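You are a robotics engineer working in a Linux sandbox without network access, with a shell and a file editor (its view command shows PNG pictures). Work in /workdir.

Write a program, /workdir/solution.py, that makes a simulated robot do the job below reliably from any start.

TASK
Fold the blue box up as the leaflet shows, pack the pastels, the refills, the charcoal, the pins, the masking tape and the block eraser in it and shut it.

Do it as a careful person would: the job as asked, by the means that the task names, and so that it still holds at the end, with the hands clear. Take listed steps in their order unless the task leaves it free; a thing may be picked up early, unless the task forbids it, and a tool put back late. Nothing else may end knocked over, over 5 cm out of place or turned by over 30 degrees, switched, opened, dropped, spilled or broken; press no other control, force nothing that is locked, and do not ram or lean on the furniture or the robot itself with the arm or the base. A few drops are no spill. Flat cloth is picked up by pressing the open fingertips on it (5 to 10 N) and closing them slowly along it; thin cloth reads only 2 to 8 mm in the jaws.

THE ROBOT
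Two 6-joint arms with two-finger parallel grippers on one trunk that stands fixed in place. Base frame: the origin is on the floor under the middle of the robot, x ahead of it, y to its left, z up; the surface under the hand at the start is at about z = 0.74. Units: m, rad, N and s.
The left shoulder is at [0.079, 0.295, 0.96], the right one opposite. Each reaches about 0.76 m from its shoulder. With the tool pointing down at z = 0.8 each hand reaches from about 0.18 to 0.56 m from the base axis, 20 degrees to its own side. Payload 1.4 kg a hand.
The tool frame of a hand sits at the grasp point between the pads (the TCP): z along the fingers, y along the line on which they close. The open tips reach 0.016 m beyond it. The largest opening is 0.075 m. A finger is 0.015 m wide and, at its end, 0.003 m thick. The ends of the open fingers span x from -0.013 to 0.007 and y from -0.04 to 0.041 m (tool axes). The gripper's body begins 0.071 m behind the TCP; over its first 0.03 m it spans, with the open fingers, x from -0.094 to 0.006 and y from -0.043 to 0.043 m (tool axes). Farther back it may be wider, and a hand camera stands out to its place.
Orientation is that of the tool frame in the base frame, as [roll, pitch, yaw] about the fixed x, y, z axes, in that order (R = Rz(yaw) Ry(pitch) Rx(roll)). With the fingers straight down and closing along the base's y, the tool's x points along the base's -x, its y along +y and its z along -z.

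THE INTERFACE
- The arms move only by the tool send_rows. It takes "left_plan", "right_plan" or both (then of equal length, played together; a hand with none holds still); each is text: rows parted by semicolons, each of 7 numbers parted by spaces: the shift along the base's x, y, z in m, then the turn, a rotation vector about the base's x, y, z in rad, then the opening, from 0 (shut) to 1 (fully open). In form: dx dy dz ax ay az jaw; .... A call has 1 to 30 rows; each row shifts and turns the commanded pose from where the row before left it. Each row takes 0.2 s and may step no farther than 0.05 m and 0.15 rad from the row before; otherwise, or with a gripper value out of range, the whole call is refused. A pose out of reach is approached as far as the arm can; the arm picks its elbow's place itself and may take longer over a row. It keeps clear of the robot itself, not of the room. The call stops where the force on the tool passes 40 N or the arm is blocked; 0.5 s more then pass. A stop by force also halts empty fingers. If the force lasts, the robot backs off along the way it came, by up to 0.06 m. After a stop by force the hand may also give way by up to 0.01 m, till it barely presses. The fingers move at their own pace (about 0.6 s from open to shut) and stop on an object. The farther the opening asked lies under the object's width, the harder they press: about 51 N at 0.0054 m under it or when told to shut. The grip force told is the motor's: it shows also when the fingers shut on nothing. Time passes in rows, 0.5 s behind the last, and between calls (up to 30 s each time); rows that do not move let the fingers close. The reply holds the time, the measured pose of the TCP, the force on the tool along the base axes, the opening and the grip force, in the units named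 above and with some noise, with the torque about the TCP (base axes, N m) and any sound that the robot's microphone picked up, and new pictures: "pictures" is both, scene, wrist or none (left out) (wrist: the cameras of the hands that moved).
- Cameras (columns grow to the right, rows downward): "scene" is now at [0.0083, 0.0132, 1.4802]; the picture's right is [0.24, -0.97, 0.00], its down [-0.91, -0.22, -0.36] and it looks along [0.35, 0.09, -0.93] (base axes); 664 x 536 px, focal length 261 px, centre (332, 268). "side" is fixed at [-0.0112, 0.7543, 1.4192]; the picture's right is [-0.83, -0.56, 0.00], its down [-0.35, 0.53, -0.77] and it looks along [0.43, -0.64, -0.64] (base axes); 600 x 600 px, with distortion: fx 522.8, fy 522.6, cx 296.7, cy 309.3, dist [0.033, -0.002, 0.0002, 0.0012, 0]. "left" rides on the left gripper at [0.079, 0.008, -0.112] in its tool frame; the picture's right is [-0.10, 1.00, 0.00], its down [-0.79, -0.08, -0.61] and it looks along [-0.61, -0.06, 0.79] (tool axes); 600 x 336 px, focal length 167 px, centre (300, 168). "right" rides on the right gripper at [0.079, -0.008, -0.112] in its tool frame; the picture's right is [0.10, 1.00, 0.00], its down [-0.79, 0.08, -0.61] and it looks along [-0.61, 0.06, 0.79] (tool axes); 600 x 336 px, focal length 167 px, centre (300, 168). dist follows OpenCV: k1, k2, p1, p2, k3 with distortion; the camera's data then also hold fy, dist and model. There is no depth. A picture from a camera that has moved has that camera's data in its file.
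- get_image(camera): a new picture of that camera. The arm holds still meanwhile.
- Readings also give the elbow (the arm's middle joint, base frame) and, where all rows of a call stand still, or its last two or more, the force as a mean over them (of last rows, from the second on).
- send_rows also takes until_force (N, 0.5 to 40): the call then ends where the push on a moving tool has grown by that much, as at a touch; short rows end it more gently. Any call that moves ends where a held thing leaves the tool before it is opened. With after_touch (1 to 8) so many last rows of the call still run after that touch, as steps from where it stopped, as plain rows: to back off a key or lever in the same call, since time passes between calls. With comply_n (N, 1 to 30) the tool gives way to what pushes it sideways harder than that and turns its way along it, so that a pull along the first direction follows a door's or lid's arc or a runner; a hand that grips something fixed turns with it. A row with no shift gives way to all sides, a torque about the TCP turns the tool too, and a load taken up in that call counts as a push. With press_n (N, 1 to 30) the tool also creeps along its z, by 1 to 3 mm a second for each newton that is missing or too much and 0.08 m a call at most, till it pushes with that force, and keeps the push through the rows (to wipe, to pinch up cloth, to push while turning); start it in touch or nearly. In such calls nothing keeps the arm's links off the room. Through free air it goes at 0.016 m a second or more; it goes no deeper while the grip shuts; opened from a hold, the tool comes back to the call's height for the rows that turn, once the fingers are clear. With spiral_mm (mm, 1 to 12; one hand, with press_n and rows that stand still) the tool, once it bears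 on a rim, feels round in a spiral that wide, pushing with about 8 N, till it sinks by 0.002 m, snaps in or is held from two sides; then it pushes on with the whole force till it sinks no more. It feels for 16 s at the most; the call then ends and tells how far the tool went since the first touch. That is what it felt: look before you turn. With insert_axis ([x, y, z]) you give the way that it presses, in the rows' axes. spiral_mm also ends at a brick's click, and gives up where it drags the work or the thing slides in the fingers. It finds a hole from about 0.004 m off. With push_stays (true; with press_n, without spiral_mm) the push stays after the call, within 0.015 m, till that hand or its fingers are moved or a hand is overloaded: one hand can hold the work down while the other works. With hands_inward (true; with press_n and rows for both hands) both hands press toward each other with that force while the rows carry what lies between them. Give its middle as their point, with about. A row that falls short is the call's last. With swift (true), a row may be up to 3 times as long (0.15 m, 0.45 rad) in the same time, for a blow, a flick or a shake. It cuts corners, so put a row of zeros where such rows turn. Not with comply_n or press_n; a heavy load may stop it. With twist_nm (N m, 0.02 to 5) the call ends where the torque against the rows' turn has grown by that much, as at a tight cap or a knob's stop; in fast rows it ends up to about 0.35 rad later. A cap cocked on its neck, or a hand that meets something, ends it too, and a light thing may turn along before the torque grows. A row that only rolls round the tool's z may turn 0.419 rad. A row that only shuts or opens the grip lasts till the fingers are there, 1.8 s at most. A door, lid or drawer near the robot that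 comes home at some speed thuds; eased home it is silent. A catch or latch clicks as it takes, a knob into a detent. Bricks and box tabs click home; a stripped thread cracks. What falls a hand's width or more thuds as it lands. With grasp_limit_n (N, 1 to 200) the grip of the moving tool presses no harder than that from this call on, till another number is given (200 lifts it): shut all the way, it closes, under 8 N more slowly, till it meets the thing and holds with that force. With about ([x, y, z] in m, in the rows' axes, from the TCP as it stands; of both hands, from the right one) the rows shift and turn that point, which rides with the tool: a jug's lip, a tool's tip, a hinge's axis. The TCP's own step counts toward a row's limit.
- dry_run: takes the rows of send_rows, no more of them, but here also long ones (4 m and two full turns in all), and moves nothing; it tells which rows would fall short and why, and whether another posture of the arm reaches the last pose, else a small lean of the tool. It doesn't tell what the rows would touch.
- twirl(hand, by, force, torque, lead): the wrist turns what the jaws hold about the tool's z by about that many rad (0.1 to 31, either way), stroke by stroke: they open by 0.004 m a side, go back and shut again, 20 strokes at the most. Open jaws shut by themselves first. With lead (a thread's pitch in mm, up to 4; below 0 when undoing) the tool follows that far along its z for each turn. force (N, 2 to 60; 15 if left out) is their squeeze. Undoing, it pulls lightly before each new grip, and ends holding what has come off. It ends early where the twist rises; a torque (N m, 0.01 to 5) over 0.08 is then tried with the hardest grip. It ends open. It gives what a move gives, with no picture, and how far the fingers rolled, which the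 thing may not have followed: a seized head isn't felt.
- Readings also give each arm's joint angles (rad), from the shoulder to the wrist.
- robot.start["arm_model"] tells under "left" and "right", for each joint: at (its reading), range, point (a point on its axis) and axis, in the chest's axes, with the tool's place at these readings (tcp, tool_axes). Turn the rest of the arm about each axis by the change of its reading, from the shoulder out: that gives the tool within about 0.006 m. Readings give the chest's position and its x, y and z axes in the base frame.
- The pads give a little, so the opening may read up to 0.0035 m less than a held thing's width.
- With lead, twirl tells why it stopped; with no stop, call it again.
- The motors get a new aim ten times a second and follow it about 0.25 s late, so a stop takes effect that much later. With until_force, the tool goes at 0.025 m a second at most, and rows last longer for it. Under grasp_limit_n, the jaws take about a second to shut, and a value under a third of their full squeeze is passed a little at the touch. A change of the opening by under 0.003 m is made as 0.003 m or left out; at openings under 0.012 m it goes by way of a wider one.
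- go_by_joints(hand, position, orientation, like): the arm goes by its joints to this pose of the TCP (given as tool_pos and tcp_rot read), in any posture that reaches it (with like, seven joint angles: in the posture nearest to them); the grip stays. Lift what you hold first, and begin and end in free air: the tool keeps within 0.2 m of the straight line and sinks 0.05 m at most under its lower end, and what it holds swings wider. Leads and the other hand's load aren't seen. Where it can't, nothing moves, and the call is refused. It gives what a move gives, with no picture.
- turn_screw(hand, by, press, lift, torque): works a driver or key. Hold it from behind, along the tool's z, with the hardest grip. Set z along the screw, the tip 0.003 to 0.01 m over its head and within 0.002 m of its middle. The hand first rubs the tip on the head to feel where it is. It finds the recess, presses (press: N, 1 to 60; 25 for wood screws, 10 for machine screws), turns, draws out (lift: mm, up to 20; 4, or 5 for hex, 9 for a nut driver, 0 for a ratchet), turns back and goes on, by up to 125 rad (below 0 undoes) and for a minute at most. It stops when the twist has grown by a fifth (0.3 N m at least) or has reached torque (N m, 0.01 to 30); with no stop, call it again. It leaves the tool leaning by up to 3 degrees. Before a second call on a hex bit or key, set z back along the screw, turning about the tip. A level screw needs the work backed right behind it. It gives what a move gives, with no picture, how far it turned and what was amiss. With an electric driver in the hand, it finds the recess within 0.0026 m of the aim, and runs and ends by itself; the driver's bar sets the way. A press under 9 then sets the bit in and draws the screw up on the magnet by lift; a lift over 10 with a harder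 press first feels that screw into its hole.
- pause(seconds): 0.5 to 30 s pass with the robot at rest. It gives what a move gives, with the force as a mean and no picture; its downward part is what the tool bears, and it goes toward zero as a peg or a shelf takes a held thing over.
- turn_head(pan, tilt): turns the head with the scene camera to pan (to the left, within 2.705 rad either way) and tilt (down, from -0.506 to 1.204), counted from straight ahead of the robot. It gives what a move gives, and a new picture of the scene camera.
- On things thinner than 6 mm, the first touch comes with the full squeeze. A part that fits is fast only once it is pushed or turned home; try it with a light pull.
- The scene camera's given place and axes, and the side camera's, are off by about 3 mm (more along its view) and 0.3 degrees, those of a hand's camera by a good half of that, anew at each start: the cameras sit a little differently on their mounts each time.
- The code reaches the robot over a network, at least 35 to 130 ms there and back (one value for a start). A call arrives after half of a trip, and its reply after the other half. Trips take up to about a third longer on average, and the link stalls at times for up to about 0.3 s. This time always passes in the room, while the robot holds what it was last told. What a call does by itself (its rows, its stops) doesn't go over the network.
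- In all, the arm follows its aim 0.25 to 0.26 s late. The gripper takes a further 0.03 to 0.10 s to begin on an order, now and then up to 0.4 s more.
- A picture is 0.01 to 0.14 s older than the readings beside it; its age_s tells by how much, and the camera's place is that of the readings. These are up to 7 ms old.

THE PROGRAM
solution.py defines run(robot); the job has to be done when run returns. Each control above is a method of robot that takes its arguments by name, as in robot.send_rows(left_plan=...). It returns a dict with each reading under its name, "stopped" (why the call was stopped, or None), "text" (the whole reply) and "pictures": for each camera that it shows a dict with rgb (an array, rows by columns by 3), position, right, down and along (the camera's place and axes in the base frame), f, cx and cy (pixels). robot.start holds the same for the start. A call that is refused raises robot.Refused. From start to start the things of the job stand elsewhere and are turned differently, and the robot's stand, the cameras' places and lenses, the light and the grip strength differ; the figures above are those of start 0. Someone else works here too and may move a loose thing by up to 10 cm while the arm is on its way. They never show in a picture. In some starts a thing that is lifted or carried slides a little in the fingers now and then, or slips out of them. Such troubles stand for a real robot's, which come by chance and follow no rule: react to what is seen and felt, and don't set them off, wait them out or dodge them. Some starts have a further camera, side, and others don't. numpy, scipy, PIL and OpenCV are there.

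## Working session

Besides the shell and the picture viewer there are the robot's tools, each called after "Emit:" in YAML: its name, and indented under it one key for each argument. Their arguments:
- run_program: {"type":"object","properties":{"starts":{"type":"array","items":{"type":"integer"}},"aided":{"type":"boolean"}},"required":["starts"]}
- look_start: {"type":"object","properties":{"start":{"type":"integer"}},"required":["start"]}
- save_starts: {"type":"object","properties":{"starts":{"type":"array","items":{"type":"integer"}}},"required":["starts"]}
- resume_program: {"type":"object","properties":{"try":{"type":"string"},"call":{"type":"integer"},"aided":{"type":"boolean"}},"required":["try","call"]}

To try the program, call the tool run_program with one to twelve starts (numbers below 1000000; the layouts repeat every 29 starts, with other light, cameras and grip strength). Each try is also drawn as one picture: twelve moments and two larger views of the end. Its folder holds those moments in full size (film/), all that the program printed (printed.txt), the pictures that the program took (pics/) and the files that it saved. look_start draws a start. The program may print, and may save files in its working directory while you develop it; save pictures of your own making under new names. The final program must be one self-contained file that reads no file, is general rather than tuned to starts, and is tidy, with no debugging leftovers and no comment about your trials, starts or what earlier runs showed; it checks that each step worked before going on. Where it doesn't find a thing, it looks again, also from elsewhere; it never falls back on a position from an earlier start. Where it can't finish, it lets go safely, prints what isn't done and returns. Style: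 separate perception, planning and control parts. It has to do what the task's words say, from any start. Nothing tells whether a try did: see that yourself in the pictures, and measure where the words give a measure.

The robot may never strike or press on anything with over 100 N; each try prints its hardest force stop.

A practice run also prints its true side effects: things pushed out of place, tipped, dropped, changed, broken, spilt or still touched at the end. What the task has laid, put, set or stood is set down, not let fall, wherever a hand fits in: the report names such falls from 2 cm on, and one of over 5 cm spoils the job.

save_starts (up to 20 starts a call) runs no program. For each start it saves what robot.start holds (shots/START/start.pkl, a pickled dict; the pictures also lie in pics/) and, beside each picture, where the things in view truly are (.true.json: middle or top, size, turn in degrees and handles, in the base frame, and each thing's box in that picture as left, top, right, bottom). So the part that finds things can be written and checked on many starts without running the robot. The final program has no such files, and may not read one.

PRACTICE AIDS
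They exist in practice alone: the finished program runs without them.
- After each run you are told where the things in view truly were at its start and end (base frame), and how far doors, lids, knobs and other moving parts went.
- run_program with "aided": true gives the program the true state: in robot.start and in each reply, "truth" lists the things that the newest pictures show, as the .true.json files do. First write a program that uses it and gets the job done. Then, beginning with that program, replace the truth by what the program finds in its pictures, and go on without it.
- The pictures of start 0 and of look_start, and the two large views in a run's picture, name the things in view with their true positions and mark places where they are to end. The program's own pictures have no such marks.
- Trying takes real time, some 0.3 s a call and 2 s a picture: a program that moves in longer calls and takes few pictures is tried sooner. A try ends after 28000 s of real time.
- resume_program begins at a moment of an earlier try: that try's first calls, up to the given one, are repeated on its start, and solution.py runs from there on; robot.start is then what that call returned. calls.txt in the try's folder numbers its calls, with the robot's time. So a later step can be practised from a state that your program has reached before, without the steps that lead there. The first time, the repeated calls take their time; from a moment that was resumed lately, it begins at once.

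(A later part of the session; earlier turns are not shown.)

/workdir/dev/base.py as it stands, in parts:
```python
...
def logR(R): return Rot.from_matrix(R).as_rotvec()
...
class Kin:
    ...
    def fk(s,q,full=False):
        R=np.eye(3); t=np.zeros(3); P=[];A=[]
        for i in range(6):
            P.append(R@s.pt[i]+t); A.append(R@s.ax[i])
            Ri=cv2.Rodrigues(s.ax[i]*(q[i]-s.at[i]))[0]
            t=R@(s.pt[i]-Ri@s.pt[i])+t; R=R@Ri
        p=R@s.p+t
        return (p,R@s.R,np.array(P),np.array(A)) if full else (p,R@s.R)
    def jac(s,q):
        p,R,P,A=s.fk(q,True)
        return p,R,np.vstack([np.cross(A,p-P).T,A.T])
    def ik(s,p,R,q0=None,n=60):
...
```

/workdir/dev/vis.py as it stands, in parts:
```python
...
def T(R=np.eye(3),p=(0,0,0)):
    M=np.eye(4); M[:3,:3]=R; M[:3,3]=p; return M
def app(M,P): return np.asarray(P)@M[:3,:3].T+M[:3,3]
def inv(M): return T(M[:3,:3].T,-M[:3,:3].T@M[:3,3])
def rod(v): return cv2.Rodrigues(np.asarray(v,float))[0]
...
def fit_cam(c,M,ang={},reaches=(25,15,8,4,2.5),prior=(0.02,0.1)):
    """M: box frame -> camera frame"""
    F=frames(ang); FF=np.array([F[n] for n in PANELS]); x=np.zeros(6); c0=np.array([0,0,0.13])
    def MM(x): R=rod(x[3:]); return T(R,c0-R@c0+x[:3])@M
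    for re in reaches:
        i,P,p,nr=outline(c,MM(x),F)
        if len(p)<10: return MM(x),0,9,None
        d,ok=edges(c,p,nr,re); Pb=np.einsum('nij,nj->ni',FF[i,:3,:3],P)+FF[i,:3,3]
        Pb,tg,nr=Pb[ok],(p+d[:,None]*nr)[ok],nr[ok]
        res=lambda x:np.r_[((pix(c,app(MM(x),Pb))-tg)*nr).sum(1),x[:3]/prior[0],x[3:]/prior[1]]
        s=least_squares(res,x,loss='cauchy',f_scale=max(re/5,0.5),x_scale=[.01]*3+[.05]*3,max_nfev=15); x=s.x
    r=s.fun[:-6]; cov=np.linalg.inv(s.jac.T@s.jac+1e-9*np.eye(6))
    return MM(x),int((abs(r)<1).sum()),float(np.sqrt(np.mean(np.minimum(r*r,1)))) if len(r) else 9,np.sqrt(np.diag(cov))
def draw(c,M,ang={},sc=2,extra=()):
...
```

View /workdir/tmp/a.png

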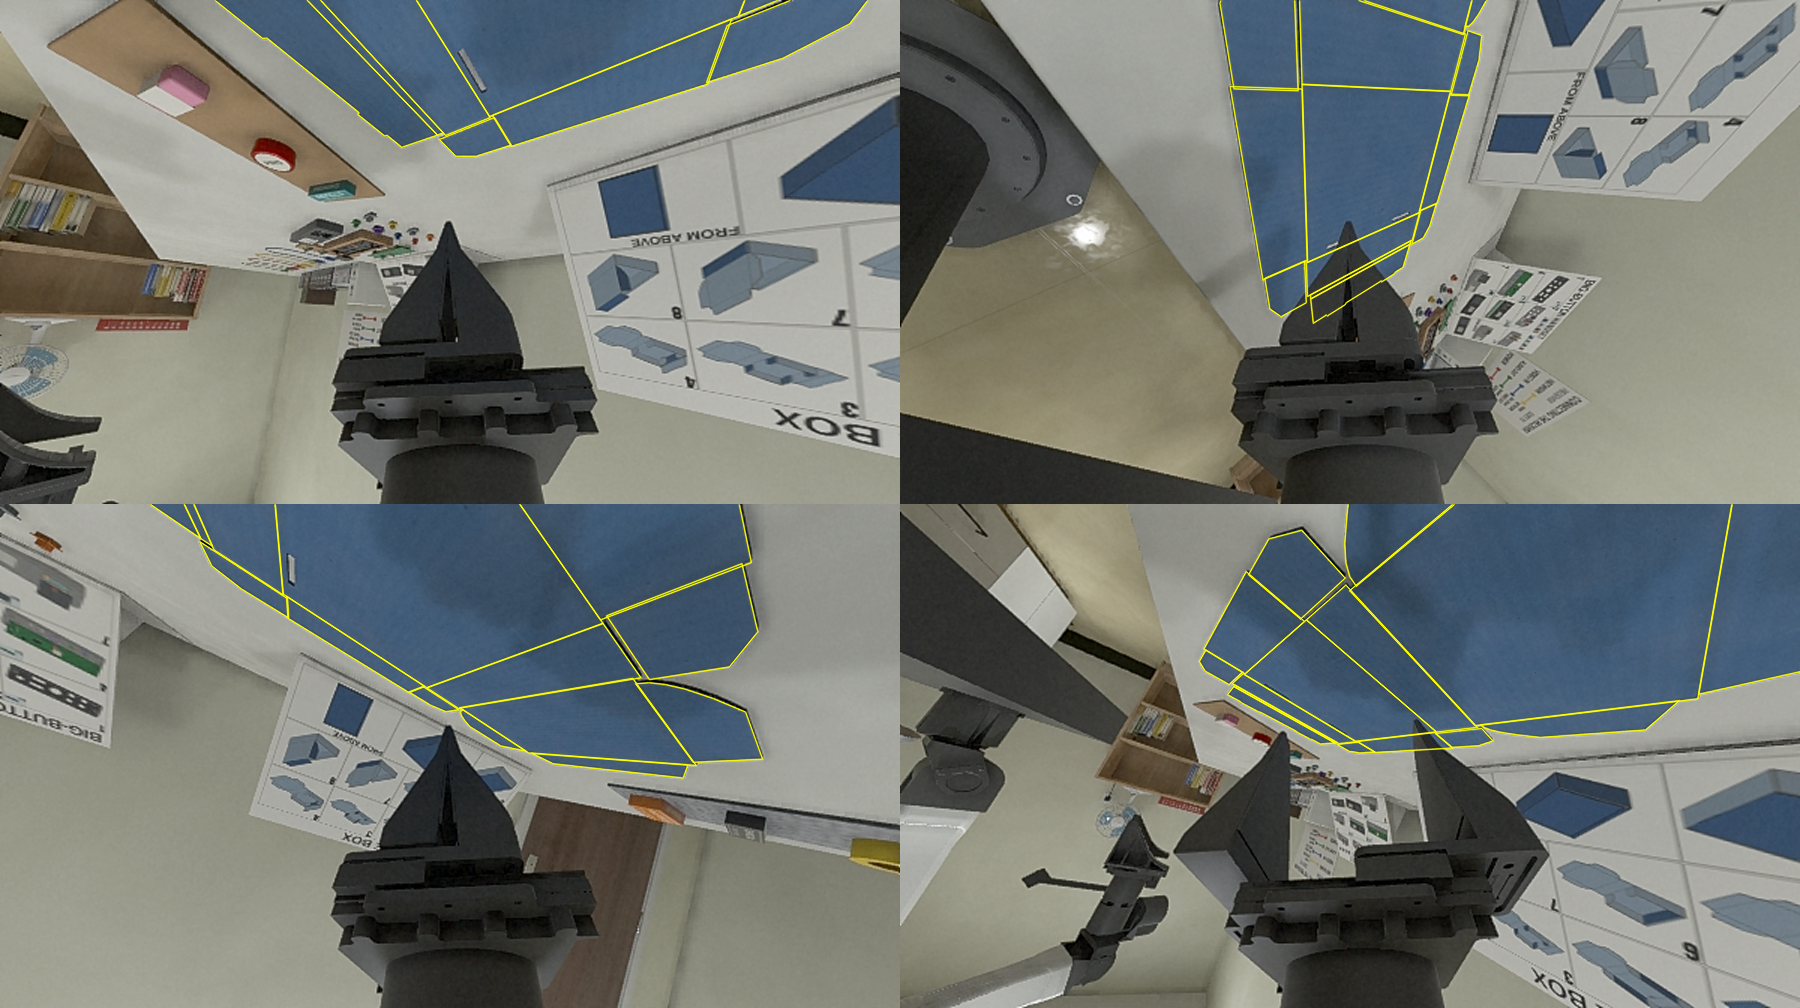

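```bash
cd /workdir; cat > tmp/cal2.py <<'EOF'
exec(open('dev/base.py').read()); exec(open('dev/vis.py').read())
out=pickle.load(open('tmp/cal.pkl','rb'))
def grav(K,q):
    p,R,P,A=K.fk(q,True)
    com=[(P[1]+P[2])/2,(P[2]+P[3])/2,P[3],P[5],p+R@[-0.044,0,-0.09]]; m=[1.47,0.98,0.47,0.4,0.7]
    return np.array([sum(m[k]*np.cross(com[k]-P[j],[0,0,-9.81])@A[j] for k in range(5) if k+1>=j) for j in range(6)])
for key,S in out.items():
    st=S[0]['st']; K=Kin(st['arm_model'][key[1]],st['chest position'],st['chest axes'])
    S=[s for s in S if s['n']>80 and s['rms']<0.3]
    fkerr=np.array([np.r_[(K.fk(s['q'])[0]-s['W'][:3,3])*1e3,logR(K.fk(s['q'])[1]@s['W'][:3,:3].T)/D] for s in S])
    print(key,len(S),'fk err',fkerr.std(0))
    for s in S:
        s['J']=K.jac(s['q'])[2]; s['g']=grav(K,s['q']); qc,_=K.ik(*s['cmd'],s['q']); s['lag']=qc-s['q']
    def model(x,s,use):
        dq=x[:6].copy()
        if 'g' in use: dq+=x[18:24]*s['g']
        if 'b' in use: dq+=x[24:30]*np.tanh(s['lag']/0.003)
        if 's' in use: dq+=x[30:36]*(s['q']-K.at)
        p,R=K.fk(s['q']+dq); p0,R0=K.fk(s['q']); W=T(R,p)@inv(T(R0,p0))@s['W']
        if 'c' in use: W=W@T(rod(x[9:12]),x[6:9])
        if 'w' in use: c=np.array([0.44,0,0.74]); R=rod(x[15:18]); W=T(R,c-R@c+x[12:15])@W
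        return W
    for use in('','c','cw','cwg','cwgb','cwgs','cwgbs'):
        def res(x):
            r=[]
            for s in S:
                W=model(x,s,use); E=inv(W@s['X'])@s['Wt']@s['X']; c0=np.array([0,0,0.13])
                r.append(np.r_[app(E,c0)-c0,logR(E[:3,:3])]/(s['sd']*0.5+np.r_[[3e-4]*3,[1e-3]*3]))
            return np.r_[np.concatenate(r),x/np.r_[[0.05]*6,[0.003]*3,[0.005]*3,[0.002,.002,.001],[0.002,0.002,0.01],[0.01]*6,[0.01]*6,[0.02]*6]]
        x=least_squares(res,np.zeros(36),x_scale=0.01,max_nfev=6).x
        e=np.array([np.r_[(model(x,s,use)[:3,3]-s['Wt'][:3,3])*1e3,logR(model(x,s,use)[:3,:3]@s['Wt'][:3,:3].T)/D] for s in S])
        print('  %6s'%use,'chi %.2f'%np.sqrt(np.mean(res(x)[:-36]**2)),np.round(np.sqrt((e**2).mean(0)),2))
    np.set_printoptions(precision=2)
    print('   off',x[:6]/D,'cam',x[6:9]*1e3,x[9:12]/D,'w',x[12:15]*1e3,x[15:18]/D,'\n   g',x[18:24]/D,'b',x[24:30]/D,'s',x[30:36]*100)
EOF
python3 tmp/cal2.py
```

```text
(6, 'left') 22 fk err [0.2972 0.3417 0.3303 0.0612 0.0656 0.0522]
         chi 5.47 [3.57 3.71 3.06 0.57 0.66 0.4 ]
       c chi 4.85 [2.88 3.38 2.69 0.65 0.51 0.39]
      cw chi 2.83 [1.37 1.51 1.66 0.36 0.38 0.19]
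     cwg chi 2.64 [1.38 1.47 1.64 0.31 0.29 0.19]
    cwgb chi 2.51 [1.36 1.39 1.68 0.28 0.28 0.18]
    cwgs chi 2.44 [1.29 1.36 1.43 0.3  0.27 0.16]
   cwgbs chi 2.29 [1.29 1.33 1.41 0.26 0.25 0.17]
   off [ 0.6  -3.8   1.99 -3.08 -0.44 -1.39] cam [ 1.62 -0.31 -0.15] [ 0.01 -0.03  0.01] w [-9.82  5.57 -0.95] [ 0.21 -0.65  1.05] 
   g [ 0.    0.53 -0.56  0.33 -0.14  0.  ] b [ 0.02 -0.18 -0.13 -0.18 -0.01  0.  ] s [ 0.03 -6.15 -0.82 -0.62 -0.61 -0.22]
(6, 'right') 22 fk err [0.26 0.23 0.25 0.04 0.06 0.05]
         chi 2.60 [1.81 1.6  2.12 0.27 0.32 0.32]
       c chi 2.14 [1.31 1.46 1.48 0.28 0.3  0.33]
      cw chi 1.43 [0.91 0.99 0.72 0.21 0.2  0.19]
     cwg chi 1.21 [0.77 0.96 0.52 0.14 0.16 0.19]
    cwgb chi 1.05 [0.76 0.87 0.38 0.13 0.16 0.15]
    cwgs chi 1.18 [0.71 0.99 0.46 0.15 0.17 0.17]
   cwgbs chi 1.03 [0.73 0.9  0.36 0.13 0.16 0.14]
   off [-0.9  -1.01  0.79 -1.35 -0.69  5.15] cam [ 0.43  0.17 -1.78] [-0.07 -0.13  0.05] w [-0.34 -0.87  0.44] [-0.27 -0.75  0.31] 
   g [0.   0.05 0.04 0.05 0.3  0.  ] b [-0.07 -0.08 -0.01 -0.1  -0.12 -0.11] s [ 0.29  0.3  -0.12 -0.69  0.21  0.03]
(15, 'left') 18 fk err [0.2  0.28 0.32 0.06 0.08 0.04]
         chi 2.63 [1.71 2.15 2.31 0.28 0.38 0.26]
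       c chi 2.53 [1.82 2.04 2.18 0.26 0.39 0.27]
      cw chi 1.81 [1.04 1.64 1.71 0.22 0.35 0.18]
     cwg chi 1.74 [1.06 1.47 1.71 0.21 0.31 0.18]
    cwgb chi 1.70 [1.22 1.39 1.69 0.2  0.3  0.18]
    cwgs chi 1.37 [1.   1.15 1.26 0.16 0.26 0.16]
   cwgbs chi 1.36 [1.07 1.12 1.2  0.16 0.25 0.16]
   off [-0.35  4.4  -2.53  1.7   1.21 -2.61] cam [ 0.59 -0.17 -1.21] [ 0.11 -0.09  0.02] w [ 6.17 -4.61  0.52] [ 0.63 -0.37 -0.16] 
   g [ 0.   -0.53  0.59  0.39  0.11  0.  ] b [-0.06 -0.03 -0.03  0.   -0.04  0.03] s [-0.52  6.44  0.21  0.88  0.18 -0.17]
(15, 'right') 22 fk err [0.28 0.3  0.43 0.04 0.05 0.06]
         chi 2.73 [2.11 2.28 2.07 0.28 0.27 0.26]
       c chi 2.35 [1.89 1.96 1.51 0.29 0.26 0.27]
      cw chi 1.19 [0.85 0.82 0.75 0.19 0.15 0.19]
     cwg chi 1.07 [0.82 0.85 0.71 0.12 0.11 0.2 ]
    cwgb chi 0.93 [0.78 0.8  0.7  0.13 0.09 0.13]
    cwgs chi 0.91 [0.91 0.72 0.75 0.1  0.09 0.15]
   cwgbs chi 0.84 [0.84 0.67 0.73 0.1  0.09 0.12]
   off [ 0.69 -1.46 -0.62 -2.07  1.74 -0.86] cam [ 1.39  0.74 -1.17] [-0.17  0.05 -0.01] w [-4.58 -2.97 -0.38] [-0.19 -0.45 -0.31] 
   g [-0.    0.15  0.11 -0.24 -0.09 -0.  ] b [-0.   -0.04 -0.02 -0.08 -0.08 -0.12] s [ 0.69 -1.27 -0.24 -1.1  -0.34 -0.17]
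(22, 'left') 22 fk err [0.23 0.33 0.21 0.06 0.06 0.05]
         chi 2.23 [1.13 1.36 0.81 0.31 0.36 0.32]
       c chi 2.00 [0.95 1.17 0.75 0.29 0.36 0.3 ]
      cw chi 1.74 [0.71 1.1  0.46 0.25 0.32 0.29]
     cwg chi 1.35 [0.73 1.02 0.54 0.11 0.23 0.25]
    cwgb chi 1.08 [0.69 0.99 0.52 0.09 0.16 0.16]
    cwgs chi 1.25 [0.7  1.01 0.57 0.12 0.21 0.24]
   cwgbs chi 1.03 [0.69 0.95 0.53 0.09 0.15 0.17]
   off [ 0.15  0.15 -0.91 -0.92  0.07 -1.76] cam [-1.01  0.85  0.5 ] [-0.19  0.14 -0.  ] w [ 1.34 -1.41 -0.28] [ 0.2  -0.34  0.2 ] 
   g [ 0.   -0.06  0.29  0.22  0.18  0.  ] b [-0.02 -0.16 -0.15 -0.15 -0.2  -0.15] s [-0.01  0.7  -0.5  -0.81 -0.25 -0.19]
(22, 'right') 22 fk err [0.34 0.27 0.4  0.06 0.06 0.07]
         chi 4.53 [2.22 2.33 4.38 0.63 0.54 0.34]
       c chi 4.33 [2.11 2.58 4.25 0.58 0.54 0.3 ]
      cw chi 4.24 [2.07 2.41 4.09 0.56 0.53 0.31]
     cwg chi 3.93 [2.03 2.09 4.08 0.48 0.45 0.3 ]
    cwgb chi 3.88 [1.87 2.07 4.03 0.49 0.43 0.3 ]
    cwgs chi 2.85 [1.96 1.87 3.2  0.28 0.35 0.26]
   cwgbs chi 2.62 [1.97 1.66 2.96 0.26 0.27 0.25]
   off [ 0.15  5.72 -0.38  1.49  0.78 -0.12] cam [ 2.66  0.66 -2.41] [ 0.16  0.01 -0.02] w [4.59 2.16 1.59] [-0.29 -0.17  0.87] 
   g [ 0.   -0.73 -0.    1.96 -0.26 -0.  ] b [-0.03 -0.2  -0.3   0.23 -0.09  0.06] s [-0.86  8.04 -1.19  2.8  -0.89 -0.43]
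```

```bash
cd /workdir; sed -i 's/,np.sqrt(np.diag(cov))$/,cov/' dev/vis.py; sed -i "s/if s==6: print(h,n.*$/pass/" tmp/cal.py; python3 tmp/cal.py >/dev/null; cat > tmp/cal3.py <<'EOF'
exec(open('dev/base.py').read()); exec(open('dev/vis.py').read())
from scipy.optimize import minimize
from scipy.linalg import block_diag,cho_factor,cho_solve
out=pickle.load(open('tmp/cal.pkl','rb'))
def grav(K,q):
    p,R,P,A=K.fk(q,True)
    com=[(P[1]+P[2])/2,(P[2]+P[3])/2,P[3],P[5],p+R@[-0.044,0,-0.09]]; m=[1.47,0.98,0.47,0.4,0.7]
    return np.array([sum(m[k]*np.cross(com[k]-P[j],[0,0,-9.81])@A[j] for k in range(5) if k+1>=j) for j in range(6)])
def sk(v): return np.array([[0,-v[2],v[1]],[v[2],0,-v[0]],[-v[1],v[0],0]])
def tw(R,o,p): return np.block([[R,-sk(p-o)@R],[np.zeros((3,3)),R]])
sets=[]
for key,S in out.items():
    st=S[0]['st']; K=Kin(st['arm_model'][key[1]],st['chest position'],st['chest axes'])
    S=[s for s in S if s['n']>80 and s['rms']<0.3]; G={}; Y=[]; N=[]; NJ=[]
    for s in S:
        q=s['q']; p,R,P,A=K.fk(q,True); J=K.jac(q)[2]; g=grav(K,q); lag=K.ik(*s['cmd'],q)[0]-q
        Y.append(np.r_[s['Wt'][:3,3]-s['W'][:3,3],logR(s['Wt'][:3,:3]@s['W'][:3,:3].T)])
        C=s['Wt']@s['X']; A6=tw(C[:3,:3],app(C,[0,0,0.13]),p); N.append(A6@s['sd']@A6.T); NJ.append(J)
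        f={}
        for j in range(6):
            f['off%d'%j]=J[:,j:j+1]; f['g%d'%j]=J[:,j:j+1]*g[j]
        for k in(1,2,3,5): f['h%d'%k]=np.c_[J*np.sin(k*q),J*np.cos(k*q)]
        f['lag']=J*np.tanh(lag/0.003); f['laglin']=J*lag/0.01; f['gsign']=J*np.tanh(g/0.1)
        Rl=np.eye(3)
        for j in range(6):
            Z=tw(Rl,P[j],p); f['t%d'%j]=Z[:,:3]; f['r%d'%j]=Z[:,3:]; Rl=Rl@rod(K.ax[j]*(q[j]-K.at[j]))
        Z=tw(R,app(s['W'],s['X'][:3,3]),p); f['ct']=Z[:,:3]; f['cr']=Z[:,3:]
        Z=tw(np.eye(3),np.array([.44,0,.74]),p); f['bt']=Z[:,:2]; f['br']=Z[:,5:]
        for k,v in f.items(): G.setdefault(k,[]).append(v)
    Ks={k:np.vstack(v)@np.vstack(v).T for k,v in G.items()}
    Ks['meas']=block_diag(*N)*1e4; Ks['jn']=block_diag(*[J@J.T for J in NJ]); Ks['pn']=np.diag(np.tile([1,1,1,0,0,0.],len(S))); Ks['rn']=np.diag(np.tile([0,0,0,1,1,1.],len(S)))
    sets.append((np.concatenate(Y),Ks,G,key))
names=list(sets[0][1])
def nll(th):
    f=0; g=np.zeros(len(th))
    for y,Ks,_,_ in sets:
        C=sum(np.exp(2*t)*Ks[n] for t,n in zip(th,names))+1e-10*np.eye(len(y)); Ci=np.linalg.inv(C); a=Ci@y
        f+=0.5*y@a+0.5*np.linalg.slogdet(C)[1]; M=Ci-np.outer(a,a)
        g+=[np.exp(2*t)*(M*Ks[n]).sum() for t,n in zip(th,names)]
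    return f,g
r=minimize(nll,np.full(len(names),np.log(0.003)),jac=True,method='L-BFGS-B',bounds=[(-12,0)]*len(names))
print(r.fun,{n:round(float(np.exp(t)*1e3),2) for n,t in zip(names,r.x)})
for y,Ks,G,key in sets:
    C=sum(np.exp(2*t)*Ks[n] for t,n in zip(r.x,names))+1e-10*np.eye(len(y)); Ci=np.linalg.inv(C); a=Ci@y
    e=np.array([np.linalg.solve(Ci[i:i+6,i:i+6],a[i:i+6]) for i in range(0,len(y),6)])
    print(key,'LOO',np.round(np.sqrt((e**2).mean(0))*[1e3,1e3,1e3,1/D,1/D,1/D],2))
    print('    ',{n:np.round(np.exp(2*t)*np.vstack(G[n]).T@a*1e3,1).tolist() for t,n in zip(r.x,names) if n in G and np.exp(t)>1.2e-3})
EOF
python3 tmp/cal3.py
```

```text
-4266.142073139646 {'off0': 0.13, 'g0': 3.0, 'off1': 0.13, 'g1': 1.24, 'off2': 1.81, 'g2': 1.14, 'off3': 36.89, 'g3': 0.04, 'off4': 16.78, 'g4': 0.05, 'off5': 44.2, 'g5': 3.0, 'h1': 2.07, 'h2': 2.14, 'h3': 1.48, 'h5': 0.67, 'lag': 1.46, 'laglin': 1.09, 'gsign': 2.84, 't0': 0.72, 'r0': 11.69, 't1': 0.02, 'r1': 0.05, 't2': 1.54, 'r2': 0.02, 't3': 1.06, 'r3': 0.02, 't4': 0.53, 'r4': 0.01, 't5': 0.02, 'r5': 1.89, 'ct': 0.79, 'cr': 2.13, 'bt': 6.36, 'br': 0.11, 'meas': 3.91, 'jn': 1.72, 'pn': 0.43, 'rn': 0.23}
(6, 'left') LOO [1.84 2.1  2.29 0.41 0.38 0.14]
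     {'g0': [0.0], 'g1': [1.1], 'off2': [-0.5], 'off3': [-56.5], 'off4': [-13.9], 'off5': [-19.3], 'g5': [0.0], 'h1': [-0.1, -0.1, -0.4, -0.4, -0.1, -0.7, 0.1, 0.8, -0.4, 0.3, 0.4, 0.0], 'h2': [0.4, 1.0, -0.0, 0.3, 0.7, -0.4, 0.2, 1.1, -0.2, 1.0, -0.2, 0.1], 'h3': [0.3, 0.9, -0.2, 0.8, -0.2, 0.1, -0.4, -0.3, -0.8, 0.1, -0.4, 0.0], 'lag': [0.1, 0.4, -1.5, 0.1, -0.9, -0.3], 'gsign': [0.0, 0.6, -1.2, 3.2, 1.8, 0.0], 'r0': [6.5, -21.1, 4.7], 't2': [1.1, -0.8, -2.2], 'r5': [-0.1, -0.4, -0.0], 'cr': [-1.1, -0.3, -0.1], 'bt': [-14.8, -0.8]}
(6, 'right') LOO [0.86 0.98 0.43 0.1  0.12 0.15]
     {'g0': [0.0], 'g1': [1.3], 'off2': [0.4], 'off3': [-24.1], 'off4': [-14.4], 'off5': [91.6], 'g5': [0.0], 'h1': [0.1, 0.2, 0.5, -0.2, -0.3, -0.1, -0.5, 0.2, -0.1, 0.2, 0.2, 0.1], 'h2': [-0.2, 0.3, -0.4, 0.2, 0.6, -0.4, -0.9, 0.1, -0.2, 0.6, 0.4, 0.1], 'h3': [-0.5, 0.2, 0.1, 0.5, 0.3, -0.4, -0.4, 0.1, 0.4, 0.1, -0.5, 0.1], 'lag': [-0.4, -0.9, -0.3, -0.7, -1.2, -0.8], 'gsign': [0.0, 0.7, 1.1, 3.1, 1.0, 0.0], 'r0': [-0.3, -24.6, -8.2], 't2': [-0.8, 0.3, -0.5], 'r5': [-0.6, 1.3, -0.2], 'cr': [-1.8, -2.4, 0.2], 'bt': [-0.5, -3.6]}
(15, 'left') LOO [1.4  1.61 2.02 0.22 0.35 0.13]
     {'g0': [0.0], 'g1': [1.7], 'off2': [0.3], 'off3': [36.8], 'off4': [15.8], 'off5': [-40.3], 'g5': [0.0], 'h1': [-0.3, 0.4, -0.6, 0.0, 0.1, -0.9, 0.3, -0.3, 0.8, 0.1, -0.0, -0.2], 'h2': [-0.2, -1.0, -0.6, 0.1, 0.2, -0.9, 0.9, -0.7, 2.5, -0.0, 0.3, -0.2], 'h3': [0.3, -0.9, 1.0, -0.2, 0.4, 0.4, 0.7, 0.9, 1.9, -0.1, -0.3, 0.0], 'lag': [-0.6, -1.4, 0.7, 0.2, -1.0, -0.5], 'gsign': [0.0, 1.0, 0.8, 3.5, 1.0, 0.0], 'r0': [7.7, -22.2, 0.3], 't2': [-0.5, -0.4, -1.9], 'r5': [1.1, 0.7, -0.1], 'cr': [2.6, -1.1, -0.4], 'bt': [7.5, -3.5]}
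(15, 'right') LOO [0.92 0.87 0.79 0.09 0.11 0.17]
     {'g0': [0.0], 'g1': [0.7], 'off2': [-0.1], 'off3': [-36.2], 'off4': [26.9], 'off5': [-14.2], 'g5': [0.0], 'h1': [0.6, -0.0, -0.1, -0.6, 0.4, -0.1, 0.0, -0.0, 0.2, 0.1, -0.1, 0.0], 'h2': [0.5, 0.1, 0.3, -0.9, 0.2, -0.7, -1.0, -0.0, 0.2, 0.9, -0.2, -0.3], 'h3': [-0.3, 0.1, 0.1, -0.1, -0.0, -0.3, -0.6, -0.1, -0.2, 0.8, -0.5, -0.6], 'lag': [-0.2, -0.7, -0.1, -1.2, -1.0, -0.9], 'gsign': [0.0, -0.2, -0.2, 1.3, 1.5, 0.0], 'r0': [-1.2, -14.0, 15.0], 't2': [-0.1, -0.1, -0.1], 'r5': [1.0, 2.0, 0.0], 'cr': [-2.4, 0.1, -0.3], 'bt': [-8.1, -0.6]}
(22, 'left') LOO [0.7  1.21 0.47 0.12 0.15 0.2 ]
     {'g0': [0.0], 'g1': [0.4], 'off2': [0.0], 'off3': [-10.4], 'off4': [1.3], 'off5': [-30.6], 'g5': [0.0], 'h1': [-0.0, 0.1, 0.1, -0.2, -0.2, -0.1, -0.0, 0.1, -0.3, 0.3, 0.3, -0.7], 'h2': [-0.0, 0.1, -0.3, 0.5, 0.7, -0.2, -0.0, 0.1, -0.1, 0.6, 0.7, -1.4], 'h3': [-0.0, 0.0, 0.0, 0.4, 0.6, -0.1, -0.1, 0.2, -0.1, -0.1, -0.6, 0.1], 'lag': [-0.6, -0.7, -0.4, -0.6, -1.8, -1.8], 'gsign': [0.0, 0.2, 0.1, 3.6, 1.3, 0.0], 'r0': [3.3, -8.8, 0.6], 't2': [0.1, -0.1, -0.6], 'r5': [-0.1, 0.5, -0.1], 'cr': [-2.2, 2.0, -0.3], 'bt': [-0.4, -2.8]}
(22, 'right') LOO [2.   1.62 2.77 0.36 0.38 0.28]
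     {'g0': [0.0], 'g1': [1.3], 'off2': [-0.4], 'off3': [38.4], 'off4': [15.8], 'off5': [-11.4], 'g5': [-0.0], 'h1': [-0.2, 0.5, -3.4, 0.8, -0.1, -0.9, 0.2, -0.8, 1.9, -0.7, 1.4, 2.1], 'h2': [-0.9, -0.1, -2.6, -0.1, 1.6, 1.2, 0.6, -1.9, 7.4, -1.5, 0.4, 1.1], 'h3': [-0.4, -1.1, 1.8, -0.4, -0.3, -1.4, 1.1, -0.8, 4.9, 0.0, -0.1, 0.3], 'lag': [-0.3, -3.9, -1.6, 0.5, -2.0, -0.3], 'gsign': [0.0, -0.5, -1.0, 2.5, 2.5, -0.0], 'r0': [-0.2, -6.8, 7.4], 't2': [0.9, 0.9, -3.2], 'r5': [0.6, 1.5, 0.0], 'cr': [2.4, 2.8, -0.8], 'bt': [9.6, -2.2]}
```

```bash
cd /workdir; python3 - <<'EOF'
s=open('tmp/cal3.py').read()
s=s.replace("        Rl=np.eye(3)\n","""        f['c3']=J[:,3:]-J[:,:3]@np.linalg.solve(J[:3,:3],J[:3,3:])
        f['c3d']=J[:,3:]-J[:,:3]@(J[:3,:3].T@np.linalg.solve(J[:3,:3]@J[:3,:3].T+0.003*np.eye(3),J[:3,3:]))
        f['c6']=J-J@np.linalg.pinv(J[:3])@J[:3]
        f['pure']=np.vstack([np.zeros((3,3)),J[3:,3:]])
        f['purep']=np.vstack([J[:3,3:],np.zeros((3,3))])
        f['wt']=tw(np.eye(3),p,p)[:,:3]; f['wr']=tw(np.eye(3),p,p)[:,3:]; f['tt']=tw(R,p,p)[:,:3]; f['tr']=tw(R,p,p)[:,3:]
        Rl=np.eye(3)
""")
open('tmp/cal3.py','w').write(s)
EOF
python3 tmp/cal3.py
```

```text
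-4266.82096065069 {'off0': 0.21, 'g0': 3.0, 'off1': 0.19, 'g1': 1.26, 'off2': 4.8, 'g2': 0.88, 'off3': 37.01, 'g3': 0.11, 'off4': 16.85, 'g4': 0.13, 'off5': 44.22, 'g5': 3.0, 'h1': 1.81, 'h2': 2.22, 'h3': 1.4, 'h5': 0.66, 'lag': 1.46, 'laglin': 1.08, 'gsign': 2.81, 'c3': 0.28, 'c3d': 0.18, 'c6': 2.78, 'pure': 0.04, 'purep': 0.05, 'wt': 0.69, 'wr': 0.05, 'tt': 0.54, 'tr': 2.15, 't0': 0.69, 'r0': 11.65, 't1': 0.04, 'r1': 0.11, 't2': 1.5, 'r2': 0.04, 't3': 1.12, 'r3': 0.04, 't4': 0.52, 'r4': 0.01, 't5': 0.02, 'r5': 1.89, 'ct': 0.54, 'cr': 0.04, 'bt': 6.35, 'br': 0.19, 'meas': 3.96, 'jn': 1.72, 'pn': 0.42, 'rn': 0.03}
(6, 'left') LOO [1.82 2.09 2.27 0.41 0.37 0.15]
     {'g0': [0.0], 'g1': [1.2], 'off2': [-3.1], 'off3': [-56.2], 'off4': [-15.0], 'off5': [-19.7], 'g5': [0.0], 'h1': [-0.1, -0.1, -0.2, -0.3, -0.1, -0.6, 0.1, 0.6, -0.3, 0.2, 0.3, 0.0], 'h2': [0.4, 1.0, -0.1, 0.4, 0.8, -0.5, 0.2, 1.2, -0.3, 1.0, -0.1, 0.1], 'h3': [0.3, 0.8, -0.2, 0.7, -0.1, 0.1, -0.4, -0.2, -0.7, 0.1, -0.4, 0.1], 'lag': [0.1, 0.4, -1.6, 0.1, -1.0, -0.3], 'gsign': [0.0, 0.6, -1.1, 3.2, 1.9, 0.0], 'c6': [0.1, 0.1, 0.2, 0.6, 1.7, 0.3], 'tr': [-1.0, -0.5, -0.1], 'r0': [6.1, -21.1, 5.2], 't2': [0.9, -0.8, -2.0], 'r5': [-0.2, -0.3, -0.0], 'bt': [-14.6, -0.7]}
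(6, 'right') LOO [0.87 0.99 0.43 0.1  0.12 0.14]
     {'g0': [0.0], 'g1': [1.3], 'off2': [2.9], 'off3': [-23.5], 'off4': [-14.6], 'off5': [91.7], 'g5': [0.0], 'h1': [0.1, 0.2, 0.3, -0.2, -0.2, -0.1, -0.4, 0.2, -0.0, 0.2, 0.2, 0.1], 'h2': [-0.2, 0.3, -0.3, 0.3, 0.6, -0.5, -1.0, 0.1, -0.2, 0.7, 0.4, 0.1], 'h3': [-0.5, 0.2, 0.0, 0.4, 0.2, -0.3, -0.4, 0.1, 0.3, 0.1, -0.4, 0.1], 'lag': [-0.4, -0.9, -0.3, -0.7, -1.2, -0.8], 'gsign': [0.0, 0.6, 1.0, 3.2, 0.9, 0.0], 'c6': [-0.2, -1.0, 0.4, 0.2, 0.2, -0.1], 'tr': [-1.7, -2.3, 0.2], 'r0': [-0.2, -24.8, -8.2], 't2': [-0.7, 0.3, -0.4], 'r5': [-0.6, 1.2, -0.2], 'bt': [-0.5, -3.6]}
(15, 'left') LOO [1.38 1.6  1.96 0.22 0.35 0.13]
     {'g0': [0.0], 'g1': [1.6], 'off2': [2.0], 'off3': [37.4], 'off4': [14.2], 'off5': [-39.5], 'g5': [0.0], 'h1': [-0.3, 0.3, -0.5, 0.0, 0.0, -0.7, 0.2, -0.2, 0.6, 0.1, 0.0, -0.1], 'h2': [-0.2, -1.2, -0.6, 0.1, 0.2, -1.1, 1.0, -0.7, 2.8, -0.0, 0.5, -0.2], 'h3': [0.3, -0.9, 1.0, -0.2, 0.4, 0.3, 0.6, 0.8, 1.6, -0.1, -0.3, 0.1], 'lag': [-0.5, -1.3, 0.7, 0.2, -0.9, -0.5], 'gsign': [0.0, 1.0, 0.7, 3.5, 1.1, 0.0], 'c6': [1.4, 0.0, -0.5, -1.4, 2.5, -0.5], 'tr': [2.6, -1.1, -0.1], 'r0': [7.2, -21.7, 1.0], 't2': [-0.5, -0.5, -1.8], 'r5': [1.1, 0.9, -0.1], 'bt': [7.5, -3.4]}
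(15, 'right') LOO [0.92 0.87 0.78 0.09 0.11 0.17]
     {'g0': [0.0], 'g1': [0.7], 'off2': [-0.4], 'off3': [-35.9], 'off4': [27.9], 'off5': [-12.9], 'g5': [0.0], 'h1': [0.5, -0.0, -0.1, -0.5, 0.3, -0.1, 0.0, -0.0, 0.2, 0.1, -0.0, 0.0], 'h2': [0.6, 0.1, 0.4, -1.0, 0.3, -0.8, -1.0, -0.1, 0.2, 1.0, -0.3, -0.3], 'h3': [-0.2, 0.0, 0.1, -0.1, -0.0, -0.3, -0.6, -0.1, -0.2, 0.7, -0.5, -0.5], 'lag': [-0.2, -0.7, -0.1, -1.2, -1.0, -0.9], 'gsign': [0.0, -0.1, -0.1, 1.3, 1.4, 0.0], 'c6': [-0.6, 0.1, -0.4, 0.5, -1.4, -1.2], 'tr': [-2.2, 0.1, -0.2], 'r0': [-1.5, -14.1, 15.4], 't2': [-0.1, -0.1, -0.1], 'r5': [0.9, 2.1, 0.0], 'bt': [-8.0, -0.6]}
(22, 'left') LOO [0.71 1.2  0.47 0.12 0.15 0.2 ]
     {'g0': [0.0], 'g1': [0.4], 'off2': [0.4], 'off3': [-9.9], 'off4': [1.8], 'off5': [-30.6], 'g5': [0.0], 'h1': [-0.0, 0.1, 0.1, -0.1, -0.1, -0.1, -0.0, 0.1, -0.2, 0.2, 0.2, -0.6], 'h2': [-0.0, 0.1, -0.4, 0.5, 0.8, -0.2, -0.0, 0.1, -0.1, 0.6, 0.7, -1.5], 'h3': [-0.0, -0.0, 0.0, 0.3, 0.5, -0.1, -0.1, 0.2, -0.0, -0.1, -0.5, 0.1], 'lag': [-0.6, -0.7, -0.4, -0.6, -1.8, -1.8], 'gsign': [0.0, 0.2, 0.1, 3.6, 1.2, 0.0], 'c6': [-0.2, -0.3, -0.1, 0.4, -0.6, 0.1], 'tr': [-2.1, 2.1, -0.1], 'r0': [3.4, -8.9, 0.5], 't2': [0.1, -0.1, -0.6], 'r5': [0.0, 0.4, -0.1], 'bt': [-0.3, -2.8]}
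(22, 'right') LOO [2.01 1.62 2.78 0.36 0.38 0.28]
     {'g0': [0.0], 'g1': [1.3], 'off2': [-2.7], 'off3': [39.5], 'off4': [14.5], 'off5': [-12.2], 'g5': [-0.0], 'h1': [-0.2, 0.4, -2.5, 0.7, -0.0, -0.8, 0.1, -0.6, 1.4, -0.6, 0.9, 1.8], 'h2': [-1.0, -0.2, -3.0, -0.0, 1.5, 1.3, 0.6, -2.0, 7.8, -1.8, 0.3, 1.4], 'h3': [-0.4, -1.0, 1.6, -0.4, -0.3, -1.3, 1.0, -0.6, 4.5, -0.0, -0.1, 0.3], 'lag': [-0.2, -3.9, -1.5, 0.6, -2.1, -0.3], 'gsign': [0.0, -0.4, -0.9, 2.4, 2.4, -0.0], 'c6': [0.5, -2.6, 2.3, 0.3, 1.6, 0.1], 'tr': [2.5, 2.9, -0.2], 'r0': [0.1, -6.4, 7.0], 't2': [0.9, 0.9, -3.1], 'r5': [0.6, 1.4, 0.0], 'bt': [9.5, -2.1]}
```

```bash
cd /workdir; cat > tmp/cal4.py <<'EOF'
exec(open('dev/base.py').read()); exec(open('dev/vis.py').read())
out=pickle.load(open('tmp/cal.pkl','rb'))
np.set_printoptions(precision=2)
for key in[(22,'right'),(6,'left'),(15,'right')]:
    S=out[key]; st=S[0]['st']; K=Kin(st['arm_model'][key[1]],st['chest position'],st['chest axes'])
    print(key)
    for i,s in sorted(enumerate(S),key=lambda s:s[1]['q'][1]):
        qt,_=K.ik(s['Wt'][:3,3],s['Wt'][:3,:3],s['q']); dp=s['Wt'][:3,3]-s['W'][:3,3]
        print('%2d'%i,s['q'],np.round((qt-s['q'])/D,1),np.round(dp*1e3,1),'%.1f'%(np.linalg.norm(dp)*1e3))
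EOF
python3 tmp/cal4.py
```

```text
(22, 'right')
15 [0.69 0.17 2.13 0.3  1.4  0.11] [-0.5  0.8 -1.   2.3  1.  -1.1] [ 2.  -7.7 -3.5] 8.7
21 [0.59 0.27 2.19 0.12 1.46 0.97] [-0.   1.1 -1.6  3.1  1.  -1.6] [-0.6 -5.2 -5.2] 7.4
18 [0.61 0.34 1.83 0.21 1.62 0.9 ] [-0.3  1.1 -1.6  2.8  0.5 -1.2] [ 0.4 -5.9 -7.2] 9.3
14 [ 0.77  0.37  2.11 -0.28  1.81  1.87] [-0.5  0.9 -1.2  2.4  0.2 -1.5] [ 2.6 -4.6 -9.2] 10.6
13 [0.68 0.52 1.86 0.06 1.42 1.23] [-0.4  1.  -1.5  2.9  0.9 -1.1] [ 2.  -5.9 -7.4] 9.7
 2 [0.58 0.65 1.44 0.83 1.51 0.98] [-0.2  1.5 -2.8  3.3  1.  -1.2] [ 0.9 -5.1 -1. ] 5.3
11 [ 1.07  0.65  1.86 -0.21  1.98  2.04] [-0.8  0.5 -0.6  2.3  0.  -1.8] [ 3.5 -7.5 -9.7] 12.7
 3 [0.8  0.65 1.63 0.99 1.93 0.18] [-0.3  1.2 -2.   2.4  1.1 -0.8] [ 3.6 -4.4  3.5] 6.6
12 [ 1.11  0.67  1.81 -0.21  1.99  2.05] [-0.6  0.3 -0.4  2.   0.1 -1.5] [ 3.3 -6.5 -7.6] 10.5
 1 [0.56 0.72 1.46 0.53 1.11 0.29] [-0.4  1.6 -2.9  4.1  1.2 -1.6] [ 2.4 -6.7 -3.7] 8.0
17 [0.54 0.72 1.2  0.97 0.99 0.03] [-0.1  1.5 -2.5  2.8  1.3 -1. ] [ 1.7 -4.5 -3.7] 6.1
19 [0.75 0.73 1.38 0.28 1.69 0.5 ] [-0.4  1.4 -2.2  3.   0.2 -1. ] [ 2.4 -5.9 -5.9] 8.6
 8 [1.16 0.77 1.47 0.08 1.87 1.3 ] [-0.4  0.4 -0.6  1.9 -0.  -1.4] [ 1.7 -5.9 -6.5] 8.9
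 6 [ 0.59  0.79  1.78 -0.04  1.32  2.04] [-0.1  1.1 -2.4  4.   0.5 -1.7] [ 0.1 -2.5 -7.2] 7.6
20 [0.66 0.86 1.18 0.45 1.54 0.08] [-0.1  1.2 -2.3  3.2  1.4 -0.6] [ 0.5 -6.2 -3.5] 7.1
 9 [1.13 0.91 1.08 0.37 1.68 0.9 ] [-0.2  0.7 -0.9  2.4  0.8 -1.3] [ 2.7 -7.5 -7.6] 11.0
 7 [ 0.78  0.98  1.62 -0.31  0.82  1.55] [-0.4  0.7 -2.2  4.6  0.7 -1.8] [ 5.3 -3.3 -7.4] 9.6
16 [0.48 1.01 1.15 0.09 0.62 0.17] [ 0.1  1.4 -2.9  4.3  1.4 -1.4] [ 2.7 -1.5 -7.2] 7.9
 0 [ 0.54  1.25  0.45  1.3   1.71 -0.1 ] [ 0.1  6.  -9.1  7.4  1.  -0.8] [ -9.6  -9.4 -11.7] 17.8
10 [1.07 1.29 0.31 0.9  1.63 0.68] [-0.3 -1.1  5.7 -0.1  1.1 -1. ] [ -1.  -16.6 -23.6] 28.9
 4 [0.68 1.3  0.69 0.56 1.04 1.12] [-0.3  2.8 -5.7  5.8  1.3 -1.3] [ 2.8 -6.4 -6.5] 9.5
 5 [0.68 1.47 0.3  0.81 1.04 0.73] [-0.2 -2.1  5.8  0.3  1.1 -0.9] [ -6.3 -13.  -14.4] 20.4
(6, 'left')
11 [ 0.58  0.21  2.2   0.22  1.13 -1.47] [ 1.5 -1.9  2.4 -4.2  1.1  0. ] [-1.3 -7.6  7.4] 10.7
18 [0.47 0.29 2.27 0.27 1.92 1.16] [ 1.6 -2.1  3.  -3.8  0.6  0.5] [-3.2 -7.8  3.1] 8.9
14 [0.32 0.32 1.96 0.31 1.36 0.45] [ 1.2 -2.9  4.1 -4.7  0.7 -0.5] [-4.  -5.1  4.8] 8.1
 2 [ 0.76  0.45  2.12 -0.02  2.12  1.26] [ 2.  -1.   2.4 -3.7  1.3  0.2] [-7.5 -9.7  4.1] 12.9
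 1 [ 1.11  0.49  2.05  0.18  2.15 -0.59] [ 1.9 -0.   1.3 -3.   1.2  0.7] [-7.4 -8.9 -0.7] 11.6
 3 [ 0.29  0.5   1.86  0.51  0.97 -0.43] [ 0.7 -2.9  4.8 -6.1  0.4 -0.2] [-1.2 -3.6  1.2] 3.9
17 [0.87 0.58 1.55 0.56 1.72 0.  ] [ 1.7 -1.7  3.7 -4.7  0.8 -0. ] [-7.1 -8.9 -0.3] 11.4
21 [0.65 0.61 1.68 0.64 1.7  1.17] [ 1.7 -1.9  3.8 -4.8  0.7  0.4] [-5.6 -9.6  0. ] 11.1
 6 [0.38 0.63 1.47 1.18 1.38 0.14] [ 0.8 -3.7  6.  -6.6 -0.1  0.2] [-1.9 -4.6 -5.1] 7.1
20 [0.72 0.72 1.47 0.33 1.91 1.07] [ 1.4 -1.9  4.  -5.   0.8 -0.6] [-6.8 -7.3  3.2] 10.5
13 [ 0.66  0.73  1.5   0.6   1.31 -0.63] [ 1.4 -2.4  4.9 -6.2  0.9  0.1] [-3.2 -7.6  0.4] 8.3
 7 [0.72 0.81 1.13 0.7  1.4  0.04] [ 1.2 -3.1  6.2 -6.2  0.9 -0.3] [-5.7 -6.8  0.7] 8.9
16 [0.32 0.81 1.42 0.8  1.07 0.15] [ 0.5 -3.5  6.4 -6.8  0.4 -0.3] [-2.8 -2.  -1.4] 3.7
 0 [0.74 0.87 1.1  0.55 1.5  0.14] [ 1.  -2.8  6.  -6.2  0.8 -0.6] [-4.6 -5.   1.4] 6.9
12 [0.7  0.88 1.22 1.01 2.19 0.93] [ 1.4 -2.4  5.1 -5.2  0.1  0.6] [-6.4 -9.  -3.5] 11.6
 8 [ 0.97  0.89  1.21  1.02  2.14 -0.2 ] [ 1.5 -1.4  4.  -4.7  0.4  1. ] [-7.8 -8.3 -5.9] 12.8
 4 [0.65 0.95 1.14 1.13 1.71 0.81] [ 1.2 -3.3  6.6 -6.7  0.1  0.4] [-4.7 -7.5 -4.4] 9.8
 5 [0.35 0.95 1.09 0.91 1.1  0.14] [ 0.7 -5.   9.2 -8.6  0.7 -0.1] [-4.3 -2.7 -0.5] 5.1
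19 [ 0.88  0.95  0.92  1.25  1.53 -0.25] [ 1.6 -3.5  7.4 -7.4  0.7  0.8] [-6.4 -9.  -6.3] 12.7
10 [ 0.78  0.96  1.02  1.36  2.04 -0.25] [ 1.5 -2.9  6.3 -6.  -0.1  1. ] [-7.6 -8.2 -8. ] 13.7
 9 [0.87 1.19 0.51 1.47 1.92 1.32] [ 1.8 -6.3 13.9 -9.8  0.4  0.7] [-10.9  -8.6  -7.5] 15.8
15 [0.86 1.21 0.6  1.4  1.57 0.77] [  1.5  -6.   10.8 -10.1   0.3   0.6] [ -3.  -15.    0.2] 15.3
(15, 'right')
15 [ 0.54  0.08  2.21  0.13  1.52 -0.23] [ 1.6 -2.2  2.2 -2.1  2.5 -0.6] [-3.5  1.7  5.8] 7.0
21 [0.57 0.34 1.95 0.16 1.24 0.59] [ 1.8 -1.7  2.3 -2.7  2.5 -0.7] [-5.6  5.3  2.2] 8.0
18 [ 0.6   0.35  2.27 -0.18  1.23 -0.99] [ 1.1 -1.7  1.9 -2.   2.4 -0.8] [-1.5  0.6  6.4] 6.6
19 [ 0.98  0.5   2.13 -0.11  2.28 -0.55] [ 2.2 -0.8  1.2 -1.9  2.7 -0.1] [-8.1  6.3  6.8] 12.3
 6 [ 0.7   0.53  1.74  0.45  1.21 -0.73] [ 1.5 -1.6  2.4 -2.9  2.4 -0.6] [-3.1  3.5  1.8] 5.0
20 [ 0.74  0.54  1.83  0.52  1.43 -0.62] [ 1.6 -1.6  2.2 -2.8  2.4 -0.5] [-1.6  3.9  3.1] 5.2
 2 [0.59 0.56 1.73 0.44 2.06 0.95] [ 1.7 -1.5  2.3 -2.6  2.3 -0.4] [-3.9  5.4  4.6] 8.1
10 [ 0.95  0.58  1.51  0.9   1.64 -1.22] [ 1.6 -1.1  1.6 -2.1  2.3 -0. ] [-2.7  6.   3.8] 7.6
 7 [ 0.93  0.6   1.5   1.04  1.87 -0.98] [ 2.1 -1.2  2.  -2.6  2.1  0.6] [-5.2  8.3  1.9] 10.0
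16 [0.61 0.64 1.51 0.79 1.43 0.76] [ 1.6 -2.   3.2 -3.7  2.5 -0.3] [-3.   4.6 -0.4] 5.5
17 [ 0.99  0.64  1.76  0.01  1.33 -0.73] [ 1.5 -1.1  1.5 -1.7  2.6 -0.8] [-4.5  3.3  4.9] 7.4
 8 [ 1.09  0.73  1.4   0.79  1.94 -1.  ] [ 1.9 -0.8  1.5 -2.   2.3  0.2] [-7.7  7.7  4.3] 11.7
 0 [0.45 0.75 1.29 0.8  1.35 0.42] [ 1.4 -2.3  3.7 -3.6  2.2 -0.6] [-2.8  4.   0.7] 5.0
14 [ 0.93  0.77  1.31  0.67  1.51 -0.28] [ 1.9 -1.3  2.6 -3.   2.4 -0.5] [-6.8  6.4  0.4] 9.4
 9 [0.93 0.8  1.21 0.87 1.9  0.07] [ 1.9 -1.5  2.8 -3.1  2.4 -0.4] [-6.7  7.3  1.4] 10.0
 3 [ 0.76  0.9   1.12  1.17  1.35 -1.09] [ 1.4 -1.9  3.4 -3.8  2.3 -0.2] [-0.5  4.8  0.1] 4.8
11 [0.71 0.91 1.35 0.33 0.9  0.64] [ 1.5 -1.5  3.1 -3.4  2.4 -1. ] [-7.8  4.8 -3.5] 9.8
12 [0.36 0.93 1.12 0.95 1.33 0.02] [ 1.  -2.7  4.4 -4.2  1.9 -0.7] [-1.1  2.4  0.1] 2.6
13 [ 1.03  0.97  1.07  0.99  1.56 -1.2 ] [ 1.8 -1.2  2.3 -2.9  2.2 -0. ] [-5.7  7.8  1.2] 9.7
 4 [0.69 1.03 0.7  1.03 2.08 0.7 ] [ 1.7 -3.4  6.6 -4.9  2.2 -0.3] [-6.9  8.6  3.1] 11.4
 5 [ 0.35  1.03  0.83  1.32  0.97 -1.31] [ 1.  -3.4  6.2 -5.   2.1 -0.9] [-1.3  1.6 -1.4] 2.5
 1 [ 1.15  1.2   0.78  0.75  2.27 -1.  ] [ 1.7 -1.2  3.  -2.7  2.2  0. ] [-11.4   6.4   4.1] 13.7
```

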